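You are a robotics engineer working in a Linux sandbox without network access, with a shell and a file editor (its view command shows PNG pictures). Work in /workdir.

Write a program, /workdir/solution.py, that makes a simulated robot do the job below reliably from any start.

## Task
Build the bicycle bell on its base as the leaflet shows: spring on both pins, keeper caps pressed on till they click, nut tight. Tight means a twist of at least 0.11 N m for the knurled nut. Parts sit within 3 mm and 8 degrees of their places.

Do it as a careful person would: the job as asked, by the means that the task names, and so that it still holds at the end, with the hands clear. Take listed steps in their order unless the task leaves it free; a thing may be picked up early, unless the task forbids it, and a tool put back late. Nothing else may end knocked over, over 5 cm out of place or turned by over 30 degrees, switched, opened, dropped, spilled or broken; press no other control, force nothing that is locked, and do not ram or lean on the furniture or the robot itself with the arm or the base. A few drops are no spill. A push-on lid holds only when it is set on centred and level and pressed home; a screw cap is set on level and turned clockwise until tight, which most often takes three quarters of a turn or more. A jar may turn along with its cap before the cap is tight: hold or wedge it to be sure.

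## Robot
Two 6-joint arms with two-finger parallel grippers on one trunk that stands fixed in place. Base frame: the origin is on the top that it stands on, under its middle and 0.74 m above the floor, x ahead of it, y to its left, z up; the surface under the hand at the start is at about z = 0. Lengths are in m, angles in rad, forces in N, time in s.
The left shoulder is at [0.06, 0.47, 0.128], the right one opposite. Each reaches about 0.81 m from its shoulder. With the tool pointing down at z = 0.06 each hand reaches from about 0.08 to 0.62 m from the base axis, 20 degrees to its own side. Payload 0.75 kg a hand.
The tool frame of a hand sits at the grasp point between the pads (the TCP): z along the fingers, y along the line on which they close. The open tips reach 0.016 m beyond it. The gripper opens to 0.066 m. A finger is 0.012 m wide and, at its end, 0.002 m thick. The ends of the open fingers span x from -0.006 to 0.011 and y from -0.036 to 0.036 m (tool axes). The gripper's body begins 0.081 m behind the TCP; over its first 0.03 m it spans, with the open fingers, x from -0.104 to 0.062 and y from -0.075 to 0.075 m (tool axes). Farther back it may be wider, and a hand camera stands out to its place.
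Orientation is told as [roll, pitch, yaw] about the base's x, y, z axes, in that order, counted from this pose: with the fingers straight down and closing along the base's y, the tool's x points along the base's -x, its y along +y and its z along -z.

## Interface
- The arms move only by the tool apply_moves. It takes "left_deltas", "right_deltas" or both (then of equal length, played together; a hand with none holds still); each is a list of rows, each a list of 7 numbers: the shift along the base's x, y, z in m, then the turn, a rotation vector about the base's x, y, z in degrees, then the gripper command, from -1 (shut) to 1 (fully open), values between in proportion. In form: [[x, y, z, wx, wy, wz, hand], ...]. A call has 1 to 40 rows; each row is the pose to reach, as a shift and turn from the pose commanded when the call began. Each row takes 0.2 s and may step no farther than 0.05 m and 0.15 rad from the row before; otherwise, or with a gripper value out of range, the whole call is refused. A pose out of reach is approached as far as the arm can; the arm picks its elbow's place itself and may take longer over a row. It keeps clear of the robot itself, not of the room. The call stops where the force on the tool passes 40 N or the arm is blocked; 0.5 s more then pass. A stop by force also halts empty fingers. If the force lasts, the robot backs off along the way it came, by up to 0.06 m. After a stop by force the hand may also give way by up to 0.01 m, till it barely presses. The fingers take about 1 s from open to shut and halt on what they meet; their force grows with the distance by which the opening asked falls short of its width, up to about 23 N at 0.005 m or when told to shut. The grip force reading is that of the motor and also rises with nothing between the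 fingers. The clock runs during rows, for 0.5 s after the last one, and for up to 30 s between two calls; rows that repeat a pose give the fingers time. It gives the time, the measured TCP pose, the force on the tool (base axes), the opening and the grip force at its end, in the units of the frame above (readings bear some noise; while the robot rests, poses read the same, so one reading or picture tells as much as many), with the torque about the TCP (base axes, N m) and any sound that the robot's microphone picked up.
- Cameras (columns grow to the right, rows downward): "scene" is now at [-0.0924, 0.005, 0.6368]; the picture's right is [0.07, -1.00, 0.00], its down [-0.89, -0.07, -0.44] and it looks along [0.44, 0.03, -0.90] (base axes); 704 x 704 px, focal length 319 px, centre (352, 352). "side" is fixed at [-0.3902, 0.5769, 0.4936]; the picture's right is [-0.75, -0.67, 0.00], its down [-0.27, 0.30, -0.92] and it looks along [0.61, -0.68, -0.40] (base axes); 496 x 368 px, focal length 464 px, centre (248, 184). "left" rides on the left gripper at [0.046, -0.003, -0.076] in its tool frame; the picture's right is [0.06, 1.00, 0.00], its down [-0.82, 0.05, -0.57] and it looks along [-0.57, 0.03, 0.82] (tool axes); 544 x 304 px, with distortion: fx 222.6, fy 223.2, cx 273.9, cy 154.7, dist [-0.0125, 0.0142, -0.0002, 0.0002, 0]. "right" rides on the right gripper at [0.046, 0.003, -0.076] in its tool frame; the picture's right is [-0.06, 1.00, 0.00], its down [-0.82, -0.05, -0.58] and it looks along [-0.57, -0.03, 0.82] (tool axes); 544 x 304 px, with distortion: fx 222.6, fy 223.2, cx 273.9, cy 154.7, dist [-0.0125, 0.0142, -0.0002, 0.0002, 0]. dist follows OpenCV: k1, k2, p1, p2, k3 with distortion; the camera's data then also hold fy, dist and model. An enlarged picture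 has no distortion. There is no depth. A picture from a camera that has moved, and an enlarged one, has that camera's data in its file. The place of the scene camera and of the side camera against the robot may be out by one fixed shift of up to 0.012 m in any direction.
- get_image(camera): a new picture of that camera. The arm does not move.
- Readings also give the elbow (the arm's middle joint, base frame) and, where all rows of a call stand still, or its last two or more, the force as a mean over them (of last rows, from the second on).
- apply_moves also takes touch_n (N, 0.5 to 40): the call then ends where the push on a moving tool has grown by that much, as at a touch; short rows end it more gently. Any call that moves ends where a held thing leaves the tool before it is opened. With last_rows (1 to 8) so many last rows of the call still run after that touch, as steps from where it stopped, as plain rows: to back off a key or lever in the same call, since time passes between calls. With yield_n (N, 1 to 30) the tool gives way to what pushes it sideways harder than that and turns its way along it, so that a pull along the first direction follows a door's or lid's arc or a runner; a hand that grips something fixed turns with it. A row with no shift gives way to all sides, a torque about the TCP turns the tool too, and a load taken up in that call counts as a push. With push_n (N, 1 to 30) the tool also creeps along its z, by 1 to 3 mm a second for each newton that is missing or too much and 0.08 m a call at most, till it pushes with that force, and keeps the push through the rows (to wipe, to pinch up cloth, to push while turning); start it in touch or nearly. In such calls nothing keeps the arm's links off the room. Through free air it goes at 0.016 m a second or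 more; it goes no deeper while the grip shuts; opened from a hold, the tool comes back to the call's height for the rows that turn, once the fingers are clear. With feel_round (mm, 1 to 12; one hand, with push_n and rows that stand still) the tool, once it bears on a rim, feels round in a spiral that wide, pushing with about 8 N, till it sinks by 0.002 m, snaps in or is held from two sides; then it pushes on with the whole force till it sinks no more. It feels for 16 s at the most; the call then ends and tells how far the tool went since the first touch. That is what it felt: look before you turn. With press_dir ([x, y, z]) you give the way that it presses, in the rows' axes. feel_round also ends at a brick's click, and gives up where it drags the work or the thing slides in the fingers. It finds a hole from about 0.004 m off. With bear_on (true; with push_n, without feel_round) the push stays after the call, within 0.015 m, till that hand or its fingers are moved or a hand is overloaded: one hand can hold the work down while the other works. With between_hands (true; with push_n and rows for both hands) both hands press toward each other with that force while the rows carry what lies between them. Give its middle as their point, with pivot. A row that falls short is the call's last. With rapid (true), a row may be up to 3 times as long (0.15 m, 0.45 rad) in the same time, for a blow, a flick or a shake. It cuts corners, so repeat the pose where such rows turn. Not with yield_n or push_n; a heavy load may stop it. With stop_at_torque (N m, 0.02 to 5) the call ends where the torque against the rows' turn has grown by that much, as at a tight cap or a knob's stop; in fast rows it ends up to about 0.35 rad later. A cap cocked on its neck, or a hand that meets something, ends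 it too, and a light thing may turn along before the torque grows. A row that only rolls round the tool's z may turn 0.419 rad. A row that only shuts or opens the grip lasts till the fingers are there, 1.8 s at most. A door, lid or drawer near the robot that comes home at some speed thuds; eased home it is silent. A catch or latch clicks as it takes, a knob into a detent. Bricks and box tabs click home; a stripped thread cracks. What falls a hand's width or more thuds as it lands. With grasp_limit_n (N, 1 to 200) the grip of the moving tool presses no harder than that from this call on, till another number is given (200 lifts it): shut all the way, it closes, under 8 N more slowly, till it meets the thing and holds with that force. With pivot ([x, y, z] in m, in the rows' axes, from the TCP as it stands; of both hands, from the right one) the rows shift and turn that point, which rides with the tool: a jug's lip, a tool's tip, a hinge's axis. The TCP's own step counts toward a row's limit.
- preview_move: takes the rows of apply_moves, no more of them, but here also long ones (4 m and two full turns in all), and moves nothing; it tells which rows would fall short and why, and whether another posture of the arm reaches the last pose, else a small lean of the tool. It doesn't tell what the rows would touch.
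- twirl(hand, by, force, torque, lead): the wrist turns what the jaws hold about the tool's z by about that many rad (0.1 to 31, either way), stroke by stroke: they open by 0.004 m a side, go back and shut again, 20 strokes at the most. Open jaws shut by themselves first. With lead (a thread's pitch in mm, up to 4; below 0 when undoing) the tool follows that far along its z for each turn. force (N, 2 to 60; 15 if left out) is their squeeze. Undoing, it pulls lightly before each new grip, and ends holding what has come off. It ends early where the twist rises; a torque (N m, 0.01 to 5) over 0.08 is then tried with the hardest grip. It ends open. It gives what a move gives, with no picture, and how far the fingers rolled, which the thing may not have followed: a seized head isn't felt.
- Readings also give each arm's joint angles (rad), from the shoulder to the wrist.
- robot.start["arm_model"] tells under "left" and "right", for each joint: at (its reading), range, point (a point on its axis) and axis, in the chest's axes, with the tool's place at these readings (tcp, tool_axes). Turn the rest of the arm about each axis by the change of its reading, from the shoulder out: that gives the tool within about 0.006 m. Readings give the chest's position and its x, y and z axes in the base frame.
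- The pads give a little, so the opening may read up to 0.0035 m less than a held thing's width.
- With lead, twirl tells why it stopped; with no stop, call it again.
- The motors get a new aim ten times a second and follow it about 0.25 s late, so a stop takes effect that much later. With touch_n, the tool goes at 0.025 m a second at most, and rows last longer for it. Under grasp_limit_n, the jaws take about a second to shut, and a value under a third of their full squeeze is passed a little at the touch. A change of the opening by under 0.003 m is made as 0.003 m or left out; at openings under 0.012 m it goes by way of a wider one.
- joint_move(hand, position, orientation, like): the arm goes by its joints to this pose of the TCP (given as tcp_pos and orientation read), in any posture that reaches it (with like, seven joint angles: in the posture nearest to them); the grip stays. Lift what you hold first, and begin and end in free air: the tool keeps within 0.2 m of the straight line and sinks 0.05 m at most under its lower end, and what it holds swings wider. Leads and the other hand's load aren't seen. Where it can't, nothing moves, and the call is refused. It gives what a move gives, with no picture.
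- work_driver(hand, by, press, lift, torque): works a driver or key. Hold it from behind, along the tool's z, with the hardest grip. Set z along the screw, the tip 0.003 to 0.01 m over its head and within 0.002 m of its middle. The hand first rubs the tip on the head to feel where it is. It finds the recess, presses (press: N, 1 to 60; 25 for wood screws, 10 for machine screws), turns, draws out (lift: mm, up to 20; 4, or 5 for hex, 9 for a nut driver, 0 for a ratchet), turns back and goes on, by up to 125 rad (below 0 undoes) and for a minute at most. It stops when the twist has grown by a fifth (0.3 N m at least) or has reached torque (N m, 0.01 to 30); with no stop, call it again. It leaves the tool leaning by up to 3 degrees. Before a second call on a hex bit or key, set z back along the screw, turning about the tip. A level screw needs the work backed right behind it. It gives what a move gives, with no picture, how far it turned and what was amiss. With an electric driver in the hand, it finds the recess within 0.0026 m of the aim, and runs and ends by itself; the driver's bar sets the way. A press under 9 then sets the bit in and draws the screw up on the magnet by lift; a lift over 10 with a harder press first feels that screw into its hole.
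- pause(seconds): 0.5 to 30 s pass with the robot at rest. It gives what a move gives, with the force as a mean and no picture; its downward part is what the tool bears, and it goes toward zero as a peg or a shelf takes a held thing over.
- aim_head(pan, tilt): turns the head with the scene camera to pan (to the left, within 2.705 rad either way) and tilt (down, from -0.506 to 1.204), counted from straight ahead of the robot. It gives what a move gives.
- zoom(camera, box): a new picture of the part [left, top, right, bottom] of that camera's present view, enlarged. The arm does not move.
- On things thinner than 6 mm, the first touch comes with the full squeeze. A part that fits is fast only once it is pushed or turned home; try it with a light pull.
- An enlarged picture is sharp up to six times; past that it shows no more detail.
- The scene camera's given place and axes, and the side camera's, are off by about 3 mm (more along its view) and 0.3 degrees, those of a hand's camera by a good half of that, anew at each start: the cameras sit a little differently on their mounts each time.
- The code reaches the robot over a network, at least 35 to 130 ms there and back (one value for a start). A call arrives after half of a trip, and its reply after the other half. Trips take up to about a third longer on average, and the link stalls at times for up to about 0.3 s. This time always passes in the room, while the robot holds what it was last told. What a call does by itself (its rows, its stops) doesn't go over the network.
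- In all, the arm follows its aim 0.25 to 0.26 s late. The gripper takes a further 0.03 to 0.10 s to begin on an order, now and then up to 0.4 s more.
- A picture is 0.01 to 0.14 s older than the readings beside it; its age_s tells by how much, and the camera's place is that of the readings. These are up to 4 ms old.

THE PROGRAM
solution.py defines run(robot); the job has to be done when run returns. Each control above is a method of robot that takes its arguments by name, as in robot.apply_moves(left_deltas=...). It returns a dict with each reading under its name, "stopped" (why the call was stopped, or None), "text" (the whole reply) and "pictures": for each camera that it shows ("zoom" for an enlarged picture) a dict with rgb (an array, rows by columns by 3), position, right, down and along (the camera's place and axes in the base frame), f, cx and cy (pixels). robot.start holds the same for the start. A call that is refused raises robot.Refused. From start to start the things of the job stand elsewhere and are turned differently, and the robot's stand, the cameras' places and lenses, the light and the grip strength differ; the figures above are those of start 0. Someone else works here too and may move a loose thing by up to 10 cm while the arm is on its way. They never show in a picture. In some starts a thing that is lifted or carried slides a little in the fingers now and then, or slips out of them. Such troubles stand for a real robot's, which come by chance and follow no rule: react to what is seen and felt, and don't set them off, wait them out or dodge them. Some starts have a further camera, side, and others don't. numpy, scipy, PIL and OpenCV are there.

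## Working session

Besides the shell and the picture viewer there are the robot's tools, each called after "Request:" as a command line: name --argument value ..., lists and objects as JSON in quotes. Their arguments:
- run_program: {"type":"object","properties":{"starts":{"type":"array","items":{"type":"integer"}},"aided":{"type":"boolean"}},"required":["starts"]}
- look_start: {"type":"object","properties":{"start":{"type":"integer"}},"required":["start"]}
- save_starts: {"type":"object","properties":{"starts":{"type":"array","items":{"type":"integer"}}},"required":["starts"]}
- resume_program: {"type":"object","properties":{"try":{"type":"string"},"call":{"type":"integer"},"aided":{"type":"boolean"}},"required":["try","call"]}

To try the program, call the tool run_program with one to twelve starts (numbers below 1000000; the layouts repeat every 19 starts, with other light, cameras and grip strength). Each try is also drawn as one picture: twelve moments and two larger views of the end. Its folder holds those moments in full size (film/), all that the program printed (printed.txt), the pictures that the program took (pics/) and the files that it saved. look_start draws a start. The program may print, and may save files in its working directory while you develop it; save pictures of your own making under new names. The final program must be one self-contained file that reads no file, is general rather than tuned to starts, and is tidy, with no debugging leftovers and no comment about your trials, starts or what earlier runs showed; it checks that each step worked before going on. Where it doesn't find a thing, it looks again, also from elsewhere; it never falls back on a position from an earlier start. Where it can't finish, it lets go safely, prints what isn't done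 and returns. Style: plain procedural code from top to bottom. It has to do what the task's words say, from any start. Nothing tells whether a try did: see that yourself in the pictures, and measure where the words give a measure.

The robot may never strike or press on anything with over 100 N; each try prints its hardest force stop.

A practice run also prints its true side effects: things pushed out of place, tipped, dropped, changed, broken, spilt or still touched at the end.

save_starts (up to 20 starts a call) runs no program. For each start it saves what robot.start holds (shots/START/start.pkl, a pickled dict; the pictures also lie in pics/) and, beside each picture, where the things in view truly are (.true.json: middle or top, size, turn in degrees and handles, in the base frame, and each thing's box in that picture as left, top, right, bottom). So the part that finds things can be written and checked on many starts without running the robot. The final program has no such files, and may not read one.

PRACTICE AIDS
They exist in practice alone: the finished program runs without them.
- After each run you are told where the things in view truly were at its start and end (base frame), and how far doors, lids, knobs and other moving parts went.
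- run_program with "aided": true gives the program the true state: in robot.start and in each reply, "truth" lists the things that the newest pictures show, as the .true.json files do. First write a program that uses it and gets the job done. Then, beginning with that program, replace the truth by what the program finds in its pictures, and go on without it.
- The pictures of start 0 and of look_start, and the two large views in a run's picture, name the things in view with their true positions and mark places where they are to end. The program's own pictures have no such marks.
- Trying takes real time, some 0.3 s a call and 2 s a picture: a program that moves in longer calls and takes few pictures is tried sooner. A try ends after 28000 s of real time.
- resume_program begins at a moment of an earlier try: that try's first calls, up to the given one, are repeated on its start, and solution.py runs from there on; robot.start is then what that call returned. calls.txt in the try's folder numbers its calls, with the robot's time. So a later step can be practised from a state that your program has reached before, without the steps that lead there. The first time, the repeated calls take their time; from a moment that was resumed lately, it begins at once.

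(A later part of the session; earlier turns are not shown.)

```bash
cd /workdir; cat src/50_clear.py src/60_see.py
```

```text
# ---------------------------------------------------------------- keeping clear

BODY = np.array([[x, y, z] for x in (-106, 62) for y in (-75, 75) for z in (-175, -96)]) * MM
ARM_RADIUS = 0.05


def robot_shape(hands):
    """The mast and the arms' feet."""
    shape = new_shape(20)
    add_lathe(shape, 0, 0, [(52, 0), (52, 42), (40, 42), (40, 100)])
    add_solid(shape, np.r_[round_points(0, 0, 25, 90, 12), round_points(-130, 0, 25, 460, 12)])
    for hand in hands:
        add_lathe(shape, *hand["shoulder"][:2] / MM, [(112, 0), (112, 20), (75, 20), (75, 160)])
    return finish(shape)


def obstacles(placed):
    """Joins shapes, given with their frames, to one set of surface points and one of solids."""
    points, planes = [], []
    for shape, frame in placed:
        for solid in shape["solids"]:
            points.append(carry(frame, solid["skin"]))
            normals = solid["planes"][:, :3] @ frame[:3, :3].T
            planes.append(np.c_[normals, solid["planes"][:, 3] - normals @ frame[:3, 3]])
    starts = np.cumsum([0] + [len(item) for item in planes[:-1]])
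    return dict(points=np.concatenate(points), planes=np.concatenate(planes), starts=starts)


def room_for(blocks, points):
    """For each point, its distance from the nearest solid or from the table, rather too small than too large."""
    beyond = points @ blocks["planes"][:, :3].T + blocks["planes"][:, 3]
    return np.minimum(np.maximum.reduceat(beyond, blocks["starts"], axis=1).min(1), points[:, 2])


def clearance(blocks, frame, opening):
    """The room around the fingertips, and the room around the rest of the hand, at a grip frame."""
    local = carry(inverse(frame), blocks["points"])
    x, y, back = local[:, 0], np.abs(local[:, 1]) - opening / 2, -local[:, 2]
    finger = np.maximum.reduce([-back, back - 0.1, 0.1 * back - y, 0.92 * (y - 1.75 * MM - 0.42 * back),
                                0.98 * (x - 4.92 * MM - 0.21 * back), 0.94 * (-x - 4.92 * MM - 0.37 * back)])
    body = np.linalg.norm(np.maximum(BODY[0] - local, local - BODY[-1]).clip(0), axis=1)
    tips = np.r_[finger_corners(opening, -1, 0), finger_corners(opening, 1, 0)] * MM
    room = room_for(blocks, carry(frame, np.r_[tips, BODY]))
    return min(finger.min(), room[:8].min()), min(body.min(), room[8:].min())


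def arm_clearance(blocks, hand, angles):
    _, elbow, wrist = arm_pose(hand, angles)
    return room_for(blocks, np.linspace(wrist, elbow, 6)).min() - ARM_RADIUS


def within_limits(hand, angles):
    return np.clip(angles, hand["limits"][:, 0] + 0.07, hand["limits"][:, 1] - 0.07)


def raised(hand, angles, height):
    """The posture with the tool lifted to a height, drawn in as far as the reach asks."""
    frame = arm_pose(hand, angles)[0]
    frame[2, 3] = max(frame[2, 3], height)
    while arm_angles(hand, frame)[2] < 0.6:
        frame[:2, 3] -= 0.01 * unit(frame[:2, 3] - hand["shoulder"][:2])
    return within_limits(hand, arm_angles(hand, frame))


def along_route(stops, step, eased=False):
    """Postures along straight lines between the stops, at most step (rad) apart."""
    marks = np.r_[0, np.cumsum(np.abs(np.diff(stops, axis=0)).max(1) + 1e-6)]
    shares = np.linspace(0, 1, int((1.5 if eased else 1) * marks[-1] / step) + 3)
    if eased:
        shares = shares * shares * (3 - 2 * shares)
    return np.array([np.interp(shares * marks[-1], marks, column) for column in np.transpose(stops)]).T


def travel_room(blocks, hand, angles):
    frame = arm_pose(hand, angles)[0] @ pose(hand["tips"])
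    room = min(*clearance(blocks, frame, hand["opening"]), arm_clearance(blocks, hand, angles))
    if hand["held"]:
        load = np.concatenate([solid["corners"][::3] for solid in hand["held"]["shape"]["solids"]])
        room = min(room, room_for(blocks, carry(frame @ hand["hold"], load)).min())
    return room


def travel(blocks, hand, frame):
    """Takes the fingertips to a frame in free air, by the lowest route that keeps clear."""
    start, goal = arm_angles(hand, hand["read"]), within_limits(hand, arm_angles(hand, as_read(hand, frame)))
    ends = np.array([travel_room(blocks, hand, start), travel_room(blocks, hand, goal)])
    levels = [arm_pose(hand, angles)[0][2, 3] for angles in (start, goal)]
    best = -math.inf, None
    for first, second in ((0, 0.02), (0.04, 0.04), (0.04, 0.1), (0.1, 0.04), (0.1, 0.1), (0.17, 0.1), (0.1, 0.17), (0.2, 0.2)):
        stops = [start, raised(hand, start, levels[0] + first), raised(hand, goal, levels[1] + second), goal]
        postures = along_route(stops, 0.05)
        apart = np.abs(postures[:, None] - [start, goal]).max(2)
        wanted = np.minimum((ends + 0.05 * apart).min(1) - 3 * MM, 0.04)
        score = min(travel_room(blocks, hand, angles) - room for angles, room in zip(postures, wanted))
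        best = max(best, (score, stops), key=lambda item: item[0])
        if score >= 0:
            break
    trace('  travel', hand['name'], first, second, best[0] * 1e3, ends * 1e3)
    commands, reach = [], norm(hand["read"][:2, 3] - hand["shoulder"][:2])
    postures = along_route(best[1], 0.12, eased=True)
    for share, angles in zip(np.linspace(0, 1, len(postures)), postures):
        tool = arm_pose(hand, angles)[0]
        sag = 0.085 * (norm(tool[:2, 3] - hand["shoulder"][:2]) - reach)
        lead = hand["lead"] * (1 - share * np.array([1, 1, 0, 1, 1, 1])) + [0, 0, sag, 0, 0, 0]
        commands.append(nudged(tool, lead))
    hand["lead"], hand["play"] = lead, np.zeros(3)
    return send(hand, commands[1:] + commands[-1:])


def park(blocks, hand):
    if not hand["parked"]:
        travel(blocks, hand, pose([*hand["shoulder"][:2] + [0.2, 0], 0.23], DOWN))
        hand["parked"] = True

# ---------------------------------------------------------------- finding things

WORK_AREA = np.array([[-0.06, -0.52], [0.56, 0.52]])


def lens_of(picture, tool=np.eye(4)):
    """A camera's lens, and its place on the tool or in the room."""
    return dict(mount=inverse(tool) @ prepared(picture)["frame"], f=picture["f"], cx=picture["cx"], cy=picture["cy"],
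                size=np.array(picture["rgb"].shape[1::-1]), table=None)


def zoom_on(world, camera, points=None, spare=0.0):
    """An enlarged picture of the points and so much (m) around them, or the whole picture."""
    lens, hand = world["lenses"][camera], world["hands"].get(camera)
    mend = true_tool(hand) @ inverse(hand["read"]) if hand else pose(world["shift"])
    frame, size = mend @ (hand["read"] if hand else np.eye(4)) @ lens["mount"], lens["size"]
    low, high = np.zeros(2), size
    if points is not None:
        pixels = project(dict(lens, frame=frame), points).reshape(-1, 2)
        extra = spare * lens["f"] / norm(np.reshape(points, (-1, 3)).mean(0) - frame[:3, 3])
        low, high = (pixels.min(0) - extra).clip(0, size), (pixels.max(0) + extra).clip(0, size)
        sides = np.maximum(high - low, size / 6)
        low = ((low + high - sides) / 2).clip(0, size - sides)
        high = low + sides
    view = prepared(world["robot"].zoom(camera=camera, box=np.r_[low, high].round().astype(int).tolist())["pictures"]["zoom"])
    view.update(frame=mend @ view["frame"], camera=camera)
    return view


def ground(view, height=0.0):
    """Where each pixel's line of sight meets a level plane, and whether that is in the work area."""
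    pixels = np.stack(np.meshgrid(*map(np.arange, view["rgb"].shape[1::-1])), -1)
    points = at_height(view, pixels, height)
    inside = ((points[..., :2] > WORK_AREA[0]) & (points[..., :2] < WORK_AREA[1])).all(-1)
    return points, inside & ((points - view["frame"][:3, 3]) @ view["frame"][:3, 2] > 0)


def silhouette(view, placed, grow=0.0):
    """Mask of the pixels that the shapes cover, grown by so much (m)."""
    mask = np.zeros(view["rgb"].shape[:2], np.uint8)
    for shape, frame in placed:
        for solid in shape["solids"]:
            points = carry(frame, solid["skin"] if solid["radius"] > 0.1 else solid["corners"])
            depths = carry(inverse(view["frame"]), points)[:, 2]
            if (depths > 0.02).sum() > 2:
                hull = cv2.convexHull(project(view, points[depths > 0.02]).clip(-9000, 9000).round().astype(np.int32))
                cv2.fillConvexPoly(mask, hull, 1)
                cv2.polylines(mask, [hull], True, 1, int(2 * grow * view["f"] / depths[depths > 0.02].mean()) + 1)
    return mask > 0


def tones(view):
    """Logarithms of red over green, of blue over green, and of the brightness."""
    logs = np.log(view["smooth"] + 4.0)
    return np.dstack([logs[..., 0] - logs[..., 1], logs[..., 2] - logs[..., 1], np.log(view["smooth"].mean(2) + 4.0)])


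def learn_table(world, view):
    """Notes the table's colour in this camera; all other colours are told against it."""
    shades = tones(view)
    bare = ground(view)[1] & ~silhouette(view, standing(world)) & (shades[..., 0] > 0.1) & (shades[..., 2] > 3.8)
    lens = world["lenses"][view["camera"]]
    if bare.mean() > 0.05 or lens["table"] is None:
        lens["table"] = np.median(shades[bare], axis=0) if bare.any() else world["lenses"]["scene"]["table"]


def colour_mask(world, view, colour):
    red, blue, light = np.moveaxis(tones(view) - world["lenses"][view["camera"]]["table"], -1, 0)
    if colour == "red":
        return red > 0.4
    if colour == "blue":
        return (red < -0.45) & (blue > 0.5)
    if colour == "gold":
        return (blue < -0.42) & (red < 0.3)
    grey = (blue - red > 0.24) & (blue - red < 0.95) & (blue > 0.06)
    return grey & (light > -0.1) if colour == "white" else grey


def blobs(mask, smoothing=0):
    """The pixels of each patch of the mask, largest first."""
    mask = mask.astype(np.uint8)
    if smoothing:
        mask = cv2.morphologyEx(mask, cv2.MORPH_OPEN, np.ones((smoothing, smoothing), np.uint8))
    _, labels, stats, _ = cv2.connectedComponentsWithStats(mask)
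    order = [index for index in np.argsort(-stats[:, 4]) if index and stats[index, 4] > 5]
    return [np.argwhere(labels == index)[:, ::-1] for index in order[:30]]


def area_of(view, pixels):
    return len(pixels) * (norm(at_height(view, pixels.mean(0), 0.01) - view["frame"][:3, 3]) / view["f"]) ** 2


def standing(world, but=None):
    """All that is known to stand on the table, as shapes with their frames."""
    held = [hand["held"] for hand in world["hands"].values()] + [but]
    return world["fixed"] + [(part["shape"], part["frame"]) for part in world["parts"]
                             if part["frame"] is not None and not any(part is other for other in held)]


def find_leaflet(world, view):
    points, inside = ground(view)
    for pixels in blobs(colour_mask(world, view, "white") & inside & (points[..., 0] > 0.15), 3)[:3]:
        hull = cv2.convexHull(at_height(view, pixels, 0)[:, :2].astype(np.float32))
        hull = cv2.approxPolyDP(hull, 0.008, True)[:, 0]
        feet = [(a, b) for a, b in zip(hull, np.roll(hull, 1, 0)) if 0.3 < norm(a - b) < 0.5]
        if feet:
            first, second = min(feet, key=lambda ends: norm(ends[0] + ends[1]))
            inward = np.cross(UP, [*(first - second), 0])
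            inward *= np.sign(inward[:2] @ (first + second))
            return pose([*(first + second) / 2, 0], turn(UP * math.atan2(inward[1], inward[0])))
    return None


def find_stand(world, view):
    """The bell's frame, sought around each blue patch that may be the stand's block."""
    shape, best = stand_shape(), (None, 0.0)
    for pixels in blobs(colour_mask(world, view, "blue") & ground(view)[1] & ~silhouette(view, world["fixed"]), 3)[:3]:
        block = at_height(view, pixels.mean(0), 0.055)
        close = zoom_on(world, view["camera"], block, 0.115)
        guesses = [pose([*block[:2], DISH_HEIGHT]) @ spun(z=yaw) @ pose([-0.062, 0, 0]) for yaw in range(0, 360, 6)]
        best = max(best, locate(shape, guesses, [close], spread(20, 8, 0.3, 4), 0.025)[:2], key=lambda item: item[1])
    trace('stand', best[1])
    return best[0] if best[1] > 0.35 else None


def find_board(world, view, shape):
    """A board's frame, sought by the pattern of the things on it and checked by its edges."""
    mask = colour_mask(world, view, "grey") | colour_mask(world, view, "red")
    patches = blobs(mask & ground(view)[1] & ~silhouette(view, world["fixed"], 2 * MM))
    spots = [at_height(view, pixels.mean(0), 0.025)[:2] for pixels in patches if 4e-5 < area_of(view, pixels) < 2e-3]
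    guesses = []
    for first, second in itertools.permutations(spots, 2):
        for a, b in itertools.combinations(shape["marks"], 2):
            if abs(norm(first - second) - norm(a - b)) < 0.01:
                axes = turn(UP * (math.atan2(*(first - second)[::-1]) - math.atan2(*(a - b)[::-1])))
                frame = pose([*(first + second - axes[:2, :2] @ (a + b)) / 2, 0], axes)
                misses = np.linalg.norm((shape["marks"] @ axes[:2, :2].T + frame[:2, 3])[:, None] - spots, axis=2).min(1)
                guesses.append((np.exp(-(misses / 0.012) ** 2).sum(), frame))
    best, tried = (None, 0.0), []
    for score, guess in sorted(guesses, key=lambda item: -item[0]):
        if score > 2.2 and len(tried) < 4 and all(norm(gap(guess, other)[:3]) > 0.02 for other in tried):
            tried.append(guess)
            close = zoom_on(world, view["camera"], guess[:3, 3], 0.15)
            guesses = [guess @ spun(z=yaw) for yaw in (-4, -2, 0, 2, 4)]
            fit = locate(shape, guesses, [close], spread(10, 1, 0.2, 2), 0.015)
            trace('board', score, fit[1])
            best = max(best, (fit[0], fit[1] * score / 4), key=lambda item: item[1])
    return best[0] if best[1] > 0.2 else None


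def support_under(world, view, pixel):
    """The height of the level surface that a line of sight meets first: a board, the stand's plate or the table."""
    blocks = obstacles(world["fixed"])
    for height in (BOARD_TOP, 6 * MM):
        if room_for(blocks, at_height(view, [pixel], height + 6 * MM) - 8 * MM * UP)[0] < 0:
            return height
    return 0.0


def lying_poses(part):
    """The turns in which a part may have come to rest, in one list for each side that it may lie on."""
    if part["kind"] == "dome":
        return [[np.eye(4)] + [spun(z=yaw) @ spun(x=18) for yaw in range(0, 360, 45)]]
    if part["period"] < 90:
        return [[np.eye(4)], [spun(y=180)], [spun(z=yaw) @ spun(y=90) for yaw in range(0, 360, 20)]]
    rolls = (0, 45, -45, 90, -90) if part["kind"] == "rotor" else (0, 180) if part["period"] == 360 else (0, 60, -60)
    return [[spun(z=yaw) @ spun(x=roll) for yaw in range(0, part["period"], 12)] for roll in rolls]


def finger_cover(hand):
    return fingers_shape(hand["opening"]), grip_frame(hand), 1.0 * MM


def covers_for(world, view):
    """What may hide a loose part in this view: the stand, and the fingers before a hand's camera."""
    hand = world["hands"].get(view["camera"])
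    return [(world["stand"], world["bell"], MM)] + ([finger_cover(hand)] if hand else [])


def likeness(world, view, part, fit, covers):
    """How well a fit is borne out: by its edges, by its colour, and by other colours around it."""
    frame, match, _ = fit
    placed = [(part["shape"], frame)]
    seen = ~silhouette(view, [cover[:2] for cover in covers[1:]], MM)
    inside = silhouette(view, placed) & seen
    if inside.sum() < 20 or match == 0:
        return 0.0
    bore = part["shape"].get("bore")
    if bore and len(seen_edges(bore, frame, view, covers)[0]) > 20:
        match *= min(1.2, 0.4 + refine(bore, frame, [view], frame, spread(0.3, 0.3, 0.1, 0.1), covers, (1.5, 1.0))[1])
    colour = colour_mask(world, view, part["colour"])
    around = silhouette(view, placed, 3 * MM) & ~silhouette(view, placed, MM) & seen
    return match * min(1, 0.5 + colour[inside].mean()) * (1 - 0.3 * colour[around].sum() / max(1, around.sum()))


def settled(part, frame):
    """Of the frames in which a part looks the same: right side up and, if it is round, with its y level."""
    if part["kind"] in ("ring", "spring") and frame[2, 2] < 0:
        frame = frame @ pose(2 * part["middle"]) @ spun(x=180)
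    if part["kind"] in ("cap", "nut") and lean_of(frame) < 25:
        frame = pose(carry(frame, part["middle"]) - part["middle"])
    return frame if part["period"] else frame @ spun(z=math.degrees(math.atan2(frame[2, 1], frame[2, 0])))


def identify(world, part, camera, spot, reach):
    """Fits the part, in any way it may lie, to what shows near a spot. Gives its frame and the likeness."""
    view = zoom_on(world, camera, spot, part["radius"] + reach + 8 * MM)
    pixel, covers, fits = project(view, spot), covers_for(world, view), []
    floor, depth = support_under(world, view, pixel), 12 if camera in world["hands"] else 4
    for turns in lying_poses(part):
        rises = [-carry(turned, part["corners"] - part["middle"])[:, 2].min() for turned in turns]
        guesses = [pose(at_height(view, pixel, floor + rise)) @ turned @ pose(-part["middle"]) for turned, rise in zip(turns, rises)]
        fits += fits_near(part["shape"], guesses, [view], spread(15, depth, 10, 12), reach, covers, 2)
    frame, like = max(((fit[0], likeness(world, view, part, fit, covers)) for fit in fits), key=lambda item: item[1])
    trace_view('identify', view, [(part["shape"], frame)], covers)
    trace('  identify', part['name'], camera, carry(frame, part['middle']) * 1e3, lean_of(frame), like)
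    # What lies on a surface has its lowest point there, whatever the picture's depth says.
    frame = settled(part, frame)
    ray = unit(carry(frame, part["middle"]) - view["frame"][:3, 3])
    return shifted(frame, ray * (floor - carry(frame, part["corners"])[:, 2].min()) / ray[2]), like


def seek_in(world, part, view):
    """The best fit of a part among the patches of its colour that nothing known accounts for."""
    mask = colour_mask(world, view, part["colour"]) & ground(view, 0.01)[1]
    light = tones(view)[..., 2]
    for shape, frame in standing(world, part) + [cover[:2] for cover in covers_for(world, view)[1:]]:
        for solid in shape["solids"]:
            region = silhouette(view, [(dict(solids=[solid]), frame)], (3 if part["colour"] == "grey" else 1) * MM + 0.05 * solid["radius"])
            if not solid.get("flat"):
                mask &= ~region
            elif part["colour"] == "grey" and shape is world["stand"] and region.any():
                mask &= ~region | (light > np.median(light[region]) + 0.35)
    best = None, 0.0
    patches = blobs(cv2.morphologyEx(mask.astype(np.uint8), cv2.MORPH_CLOSE, np.ones((3, 3), np.uint8)), 2)
    spots = [at_height(view, pixels.mean(0), support_under(world, view, pixels.mean(0)) + 0.01)
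             for pixels in patches if 0.15 < area_of(view, pixels) / part["radius"] ** 2 < 5]
    blocks = obstacles(world["fixed"])
    for spot in [spot for spot in spots if room_for(blocks, spot[None])[0] > 3 * MM
                 and all(norm((spot - decoy)[:2]) > 0.015 for decoy in part["decoys"])][:5]:
        fit = identify(world, part, view["camera"], spot, 0.004 + 0.5 * part["radius"])
        best = max(best, fit, key=lambda item: item[1])
    return best


def whole_table(world):
    return zoom_on(world, "scene", [[x, y, 0] for x in WORK_AREA[:, 0] for y in WORK_AREA[:, 1]])


def table_views(world):
    """The work area in three overlapping pictures of the scene camera."""
    return [zoom_on(world, "scene", [[x, y + side, 0] for x in WORK_AREA[:, 0] for side in (-0.19, 0.19)])
            for y in (0, 0.32, -0.32)]
```

```bash
cd /workdir; cat src/70_plan.py src/90_run.py
```

```text
# ---------------------------------------------------------------- choosing hands and grips

HOVER = 0.035
TILTS = (0, 12, -12, 24, -24, 36, -36, 48, -48)


def part_of(world, name):
    return next(part for part in world["parts"] if part["name"] == name)


def seat_of(world, part):
    """The frame in which a part is to end."""
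    if part["kind"] == "spring":
        first = carry(part["host"]["frame"], np.array([*PIN_ON_LEVER, 3.1]) * MM)
        second = carry(world["bell"], np.array([*SPRING_PIN, 3.1]) * MM)
        return pose([*(first + second)[:2] / 2, second[2]], turn(UP * math.atan2(*(second - first)[1::-1])))
    host = part["host"]["frame"] if part["host"] else world["bell"]
    return pose(carry(host, np.array(part["seat"]) * MM), turn(UP * math.radians(yaw_of(host))))


def hover_over(world, part):
    """How far above its seat a part is brought first: well over the post."""
    return max(part["entry"] + 0.025, DISH_HEIGHT + POST_HEIGHT + 0.015 - seat_of(world, part)[2, 3])


def wide_opening(part):
    return part["width"] + 0.010


def release_opening(part):
    return max(part["width"] + 0.005, 0.0125)


def grip_on(part, yaw, tilt, shallow=0.0):
    """A grip frame in the part's frame. A tilted hand holds with the lower corners of its fingertips."""
    sine, cosine = abs(math.sin(math.radians(tilt))), abs(math.cos(math.radians(tilt)))
    aside = 2.5 * MM * np.clip(math.sin(math.radians(2 * tilt)) / 0.75, -1, 1)
    deepest = part["band"] - part["floor"] - shallow
    depth = np.clip((deepest - (4.92 * MM - abs(aside)) * sine) / max(cosine, 0.1), min(deepest, 1.2 * MM), deepest)
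    return pose([0, 0, part["band"]]) @ spun(z=yaw) @ spun(y=tilt) @ pose(rotation=DOWN) @ pose([aside, 0, depth])


def grips_for(part, tilts=TILTS):
    """The ways of holding a part, each with its cost.

    The spring is held by its ends, since it would roll between fingers that close on its coil."""
    yaws = [90] if part["kind"] == "spring" else np.arange(0, max(1, part["period"] - 2), 15)
    depths = (0, 2.2 * MM) if part["kind"] == "ring" else (0,)
    return [((tilt / 35) ** 2 + 300 * shallow, grip_on(part, yaw, tilt, shallow))
            for tilt in tilts for yaw in yaws for shallow in depths]


def alike_turns(part):
    return [spun(z=yaw) for yaw in np.arange(0, 359, part["period"] or 15)]


def reach_cost(hand, frame, rise):
    """The strain of working at a frame that is approached from so far above."""
    top = arm_angles(hand, as_read(hand, shifted(frame, rise * UP)))
    if top[2] < 0.5 or top[4] < 0.3 or not np.allclose(top, within_limits(hand, top)):
        return math.inf
    return strain(hand, arm_angles(hand, as_read(hand, frame)))


def room_cost(blocks, hand, frame, opening, back, distance):
    """The cost of the tightest place on the way to a frame."""
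    cost = 0.0
    for step in (3 * MM, 0.4 * distance, distance):
        tips, body = clearance(blocks, shifted(frame, step * back), opening)
        if tips < 1.6 * MM or body < 4 * MM:
            return math.inf
        cost = max(cost, 400 * max(0, 4 * MM - tips) + 50 * max(0, 0.025 - body))
    return cost if arm_clearance(blocks, hand, arm_angles(hand, as_read(hand, frame))) > 0 else math.inf


def approach(world, blocks, hand, frame, opening, slanted):
    """The cost and the way of coming to a frame on the table: from above, or else along the fingers."""
    if clearance(blocks, frame, opening)[0] > 0.1 * MM:
        ways = [(0.0, UP, HOVER), (0.5, -frame[:3, 2], 2 * HOVER)]
        for extra, back, distance in ways[:2 if slanted else 1]:
            eyes = [carry(shifted(frame, step * back) @ pose(-hand["tips"]), world["lenses"][hand["name"]]["mount"][:3, 3])
                    for step in (0.01, distance)]
            cost = room_cost(blocks, hand, frame, opening, back, distance)
            blind = frame[2, 3] < DISH_HEIGHT and any(hidden(world["stand"], world["bell"], eye, frame[None, :3, 3], 4 * MM)[0] for eye in eyes)
            if cost < math.inf and not blind:
                return cost + extra, back, distance
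    return math.inf, None, None


def cheapest(options, finish_cost, bound=math.inf):
    """The best of (cost, choice) options once finish_cost(choice) has added the rest of each cost."""
    best = bound, None
    for cost, choice in sorted(options, key=lambda item: item[0]):
        if cost >= best[0]:
            break
        rest, result = finish_cost(choice)
        if cost + rest < best[0]:
            best = cost + rest, result
    return best if best[1] is not None else (math.inf, None)


def plan_pick(world, blocks, hand, part, grip, bound=math.inf):
    def finish_cost(turned):
        frame = part["frame"] @ turned @ grip
        if clearance(obstacles([(part["shape"], part["frame"])]), frame, part["width"] + 2 * MM)[0] < 0:
            return math.inf, None
        cost, back, distance = approach(world, blocks, hand, frame, wide_opening(part), not part["rest"])
        return cost, dict(hand=hand, grip=turned @ grip, turned=turned, back=back, distance=distance)

    frames = [(turned, part["frame"] @ turned @ grip) for turned in alike_turns(part)]
    return cheapest([(reach_cost(hand, frame, HOVER), turned) for turned, frame in frames if frame[2, 2] < -0.55],
                    finish_cost, bound)


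def plan_seat(world, blocks, hand, part, grip, bound=math.inf):
    """The cost of seating a part that is held by this grip, and the turn in which to do it."""
    seat, rise, options = seat_of(world, part), hover_over(world, part), []
    for turned in alike_turns(part):
        frame = shifted(seat @ turned @ grip, part["entry"] * UP)
        options.append((reach_cost(hand, frame, rise - part["entry"]), turned))
    seat = shifted(seat, (part["drop"] - MM) * UP)
    return cheapest(options, lambda turned: (room_cost(blocks, hand, seat @ turned @ grip, release_opening(part), UP, rise), turned), bound)


def plan_direct(world, part):
    """The best hand and grip for taking a part from where it lies straight to its seat."""
    around, others = obstacles(standing(world)), obstacles(standing(world, part))

    def finish_cost(choice):
        hand, grip = choice
        seat_cost, turned = plan_seat(world, others, hand, part, grip)
        pick_cost, plan = plan_pick(world, around, hand, part, grip) if seat_cost < math.inf else (math.inf, None)
        return seat_cost + pick_cost, plan and dict(plan, seat_turn=turned @ inverse(plan["turned"]))

    grips = grips_for(part, (0,) if part["kind"] == "nut" else TILTS)
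    return cheapest([(cost, (hand, grip)) for hand in world["hands"].values() for cost, grip in grips], finish_cost, 9)


def plan_turning(world, part):
    """The best hand and grip for turning a part where it sits."""
    blocks = obstacles(standing(world))
    options = [(cost + 0.3 * hand["parked"], (hand, grip)) for hand in world["hands"].values() for cost, grip in grips_for(part)]
    return cheapest(options, lambda choice: plan_pick(world, blocks, choice[0], part, choice[1]))[1]


def plan_press(world, part):
    """A hand and a grip frame for pressing on a cap with the shut fingertips."""
    top, blocks, options = carry(part["frame"], [0, 0, part["corners"][:, 2].max()]), obstacles(standing(world, part)), []
    for hand, yaw, lean in itertools.product(world["hands"].values(), range(0, 360, 15), (2, 8, 14, 20)):
        # The arm yields inward under the load, so the hand leans outward, and across its fingers if it can.
        frame = pose(top, facing(hand, pose(top))) @ spun(y=-lean) @ spun(z=yaw) @ pose(rotation=DOWN)
        cost = (lean / 12) ** 2 + abs(math.cos(math.radians(yaw))) + 0.3 * hand["parked"]
        options.append((cost + reach_cost(hand, frame, HOVER), (hand, frame)))
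    return cheapest(options, lambda choice: (room_cost(blocks, *choice, 0.0, UP, HOVER), choice))[1]


def plan_screwing(world, nut):
    """The hand that stands best upright over the nut, and its grip frame above it."""
    options = []
    for hand in world["hands"].values():
        frame = pose(seat_of(world, nut)[:3, 3], facing(hand, world["bell"]) @ DOWN)
        options.append((reach_cost(hand, frame, HOVER) + 0.3 * hand["parked"], hand, shifted(frame, HOVER * UP)))
    return min(options, key=lambda option: option[0])[1:]


def free_spots(world, blocks, part):
    """Level places with room for a part, those first that both hands reach."""
    grid = np.array([[x, y, z] for x in np.arange(0.08, 0.46, 0.02) for y in np.arange(-0.3, 0.31, 0.02) for z in (0, BOARD_TOP)])
    ring = round_points(0, 0, part["radius"] + 0.012, 0, 12)
    spots = []
    for spot in grid:
        solid_below = spot[2] == 0 or room_for(blocks, spot + ring - 3 * MM * UP).max() < 0
        if solid_below and room_for(blocks, spot + np.r_[ring, 0.5 * ring] + 4 * MM * UP).min() > 2 * MM:
            far = max(norm((spot - hand["shoulder"])[:2]) for hand in world["hands"].values())
            room = room_for(blocks, spot + np.array([[0, 0, 0.07], [0, 0, 0.11]])).min()
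            spots.append((20 * max(0, far - 0.53) + 15 * max(0, 0.07 - room) + 5 * max(0, 0.11 - norm((spot - world["bell"][:3, 3])[:2])), spot))
    chosen = []
    for cost, spot in sorted(spots, key=lambda item: item[0]):
        if len(chosen) < 5 and all(norm(spot - other) > 0.05 for _, other in chosen):
            chosen.append((cost, spot))
    return chosen


def plan_place(blocks, spots, hand, part, grip):
    """The cost and the frame of setting down a part held by this grip: upright, or from upside down on its side."""
    yaw, tilt = math.degrees(math.atan2(-grip[0, 1], grip[1, 1])), math.degrees(math.atan2(grip[2, 0], -grip[2, 2]))
    options = []
    for (spot_cost, spot), heading, rest in itertools.product(spots, range(0, 360, 20), (0, 10, 20, 30)):
        ending = -math.copysign(rest + (90 if abs(tilt) > 110 else 0), tilt)
        turned = spun(z=heading) @ spun(y=ending) @ spun(z=-yaw)
        corners = carry(turned, part["corners"] - part["middle"])
        place = pose(spot - corners[:, 2].min() * UP) @ turned @ pose(-part["middle"])
        options.append((spot_cost + (rest / 12) ** 2 + reach_cost(hand, place @ grip, HOVER), place))
    return cheapest(options, lambda place: (room_cost(blocks, hand, place @ grip, wide_opening(part), UP, HOVER), place))


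def plan_relay(world, part):
    """The best way of taking a part to set it down where it can be taken better."""
    around, others = obstacles(standing(world)), obstacles(standing(world, part))
    spots = free_spots(world, others, part)
    tilts = (116, -116, 128, -128, 140, -140) if lean_of(part["frame"]) > 135 else TILTS + (60, -60, 72, -72)

    def finish_cost(choice):
        hand, grip = choice
        pick_cost, plan = plan_pick(world, around, hand, part, grip)
        return pick_cost + (plan_place(others, spots, hand, part, grip)[0] if plan else 0), plan

    return cheapest([(0.3 * cost, (hand, grip)) for hand in world["hands"].values() for cost, grip in grips_for(part, tilts)], finish_cost)


def plan_lookout(world, hands, point, distance, side=None):
    """A hand and a grip frame from which its camera sees a point, if possible from a given side."""
    placed = standing(world)
    blocks, options = obstacles(placed), []
    for hand, yaw, tilt in itertools.product(hands, range(0, 360, 20), (0, 15, -15, 30, -30, 45, -45)):
        frame = pose(point) @ spun(z=yaw) @ spun(y=tilt) @ pose(rotation=DOWN) @ pose([0, 0, -distance])
        eye = carry(frame @ pose(-hand["tips"]), world["lenses"][hand["name"]]["mount"][:3, 3])
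        slant = 0 if side is None else 3 * norm(unit(eye - point)[:2] - 0.45 * side[:2])
        options.append((reach_cost(hand, frame, 0.01) + (tilt / 35) ** 2 + slant + 0.3 * hand["parked"], (hand, frame, eye)))

    def finish_cost(choice):
        hand, frame, eye = choice
        room = travel_room(blocks, hand, arm_angles(hand, as_read(hand, frame)))
        blind = any(hidden(shape, place, eye, np.array([point + 0.06 * UP * (point[2] > 0.05)]), 4 * MM)[0] for shape, place in world["fixed"])
        return math.inf if room < 0.015 else 3 * blind + 60 * max(0, 0.035 - room), (hand, frame)

    return cheapest(options, finish_cost)[1]

# ---------------------------------------------------------------- keeping track of the things

def new_world(robot):
    hands = {name: new_hand(robot, name) for name in ("left", "right")}
    lenses = {name: lens_of(robot.start["pictures"][name], hand["read"]) for name, hand in hands.items()}
    return dict(robot=robot, hands=hands, lenses=lenses, shift=np.zeros(3), parts=parts_in_order(), bell=None,
                fixed=[(robot_shape(hands.values()), np.eye(4))], boards=[gear_board_shape(), dome_board_shape()],
                leaflet=leaflet_shape(), stand=stand_shape(), dish=dish_shape(), post=post_shape(), crown=crown_shape())


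def park_both(world):
    for hand in world["hands"].values():
        park(obstacles(standing(world)), hand)


def aim_head(world, pan, tilt):
    world["robot"].aim_head(pan=pan, tilt=tilt)
    world["lenses"]["scene"] = lens_of(world["robot"].get_image(camera="scene")["pictures"]["scene"])
    view = whole_table(world)
    learn_table(world, view)
    return view


def survey(world):
    """Finds the leaflet, the stand and the boards with the scene camera, from several places if need be."""
    park_both(world)
    for pan, tilt in ((0, 1.15), (0.5, 0.9), (-0.5, 0.9)):
        view = aim_head(world, pan, tilt)
        del world["fixed"][1:]
        leaflet = find_leaflet(world, view)
        if leaflet is not None:
            world["fixed"].append((world["leaflet"], leaflet))
        if world["bell"] is None:
            world["bell"] = find_stand(world, view)
            if world["bell"] is None:
                continue
            world["shift"][2], world["bell"][2, 3] = DISH_HEIGHT - world["bell"][2, 3], DISH_HEIGHT
            view = whole_table(world)
        world["fixed"].append((world["stand"], world["bell"]))
        boards = [None, None]
        for index, shape in enumerate(world["boards"]):
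            boards[index] = find_board(world, view, shape)
            if boards[index] is not None:
                world["fixed"].append((shape, boards[index]))
        if all(board is not None for board in boards):
            break
    require(world["bell"] is not None, "the stand was not found")
    return boards


def place_on_boards(world, boards):
    for part in world["parts"]:
        if part["rest"] and boards[part["rest"][0]] is not None:
            part["frame"], part["sure"] = boards[part["rest"][0]] @ pose(np.array(part["rest"][1:]) * MM), True


def meet_bell(world, hand):
    """Takes a hand's first look at the bell, which tells how that hand truly leans."""
    for distance in (0.085, 0.11, 0.14):
        try:
            if look_from(world, [hand], world["bell"][:3, 3], distance):
                return sight_bell(world, hand, True)
        except Mishap as mishap:
            print("Looking at the bell again:", mishap)


def search(world, part):
    """Seeks a part with the scene camera, and then with the hands' cameras."""
    park_both(world)
    frame, like = max((seek_in(world, part, view) for view in table_views(world)), key=lambda item: item[1])
    ways = [world["bell"][:3, :3] @ spun(z=yaw)[:3, 0] for yaw in (90, 270, 180, 0)]
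    middle = carry(world["bell"], [0.03, 0, 0.01 - DISH_HEIGHT])
    places = [(middle + 0.05 * way, way) for way in sorted(ways, key=lambda way: -way[0])]
    places += [(np.array([x, y, 0.01]), None) for y in (0.12, -0.12, 0.33, -0.33) for x in (0.12, 0.33)]
    for point, side in places:
        if like > 0.3:
            break
        sighting = look_from(world, world["hands"].values(), point, 0.13, side)
        if sighting:
            frame, like = seek_in(world, part, sighting[1])
    require(like > 0.3, "it was not found")
    part["frame"], part["sure"] = frame, False


def inspect(world, part):
    """Makes sure, from close by, that a thing is the part and how it lies."""
    middle = carry(part["frame"], part["middle"])
    sighting = look_from(world, world["hands"].values(), middle, 0.07)
    require(sighting, "it is out of reach")
    hand = sighting[0]
    frame, like = identify(world, part, hand["name"], middle, 0.016)
    if like < 0.33:
        part["decoys"].append(middle)
        part["frame"] = None
        raise Mishap("what was taken for it is something else")
    shift = (middle - carry(frame, part["middle"])) * [1, 1, 0]
    if norm(shift) < 0.012:
        hand["offset"], frame = hand["offset"] + shift, shifted(frame, shift)
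    part["frame"], part["sure"], part["decoys"] = frame, True, []


def find_again(world, part):
    """Finds a part that is not where it was. Its board may have been moved, or else the part alone."""
    before = {id(shape): frame for shape, frame in world["fixed"]}
    boards = survey(world)
    if part["rest"]:
        old, new = before.get(id(world["boards"][part["rest"][0]])), boards[part["rest"][0]]
        if old is None or new is None or np.abs(carry(new, [[0.1, 0, 0], [-0.1, 0, 0]]) - carry(old, [[0.1, 0, 0], [-0.1, 0, 0]])).max() < 5 * MM:
            part["rest"] = None
    place_on_boards(world, boards)
    if part["frame"] is None:
        search(world, part)


# ---------------------------------------------------------------- the job

def recover(world):
    """After a mishap, frees the hands: a part that is still held is put down."""
    for hand in world["hands"].values():
        part = hand["held"]
        if hand["parked"]:
            continue
        if part:
            send(hand, [hand["command"]] * 3)
        if part and not grips(hand, part):
            part["frame"], hand["held"] = None, None
        if not hand["held"] and hand["opening"] < 0.0125:
            set_opening(hand, 0.0125, grasp_limit_n=200)
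        rise(hand, HOVER)
        if hand["held"]:
            put_down(world, hand)


def attempt(world, part):
    """One try at bringing a part to its seat, or at least to where it can be taken there."""
    if part["frame"] is None:
        find_again(world, part)
    if not part["sure"]:
        inspect(world, part)
    cost, plan = plan_direct(world, part)
    if plan is None:
        cost, plan = plan_relay(world, part)
        require(plan, "no hand can take it")
        trace('== relay', part['name'], cost, plan['hand']['name'], np.degrees(math.atan2(plan['grip'][2, 0], -plan['grip'][2, 2])))
        pick(world, part, plan)
        put_down(world, plan["hand"])
        return
    trace('== plan', part['name'], cost, plan['hand']['name'], np.degrees(math.atan2(plan['grip'][2, 0], -plan['grip'][2, 2])))
    if part["kind"] == "dome":
        rehearse(world, part, plan)
    pick(world, part, plan)
    plan["hand"]["turn"] = plan["seat_turn"]
    seat(world, plan["hand"])


def make_fast(world, part):
    """Does what a part needs once it is on its seat."""
    if part["kind"] == "cap" and not part["fast"]:
        press_on(world, part)
    if part["kind"] == "nut":
        screw_on(world, part)
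    if part["name"] in ("lever", "second cap"):
        turn_straight(world, part["host"] or part)


def build(world, part):
    for _ in range(8):
        trace_checkpoint(world, part['name'])
        try:
            if not part["built"]:
                attempt(world, part)
            if part["built"]:
                return make_fast(world, part)
        except Mishap as mishap:
            print("Trouble with the %s: %s" % (part["name"], mishap))
            trace('MISHAP', part['name'], mishap)
            recover(world)
    raise Mishap("the %s could not be fitted" % part["name"])


def prepare(world):
    place_on_boards(world, survey(world))
    for hand in world["hands"].values():
        sight_fingers(world, hand)
    views = table_views(world)
    for part in world["parts"]:
        if part["frame"] is None:
            frame, like = max((seek_in(world, part, view) for view in views), key=lambda item: item[1])
            part["frame"] = frame if like > 0.3 else None
    for hand in world["hands"].values():
        meet_bell(world, hand)
    for part in world["parts"]:
        if part["frame"] is None:
            search(world, part)


def run(robot):
    world = new_world(robot)
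    try:
        prepare(world)
        for part in world["parts"]:
            build(world, part)
        print("The bell is built.")
    except (Mishap, robot.Refused) as trouble:
        print("Stopped:", trouble)
        print("Not fitted:", ", ".join(part["name"] for part in world["parts"] if not part["built"]))
    park_both(world)
```

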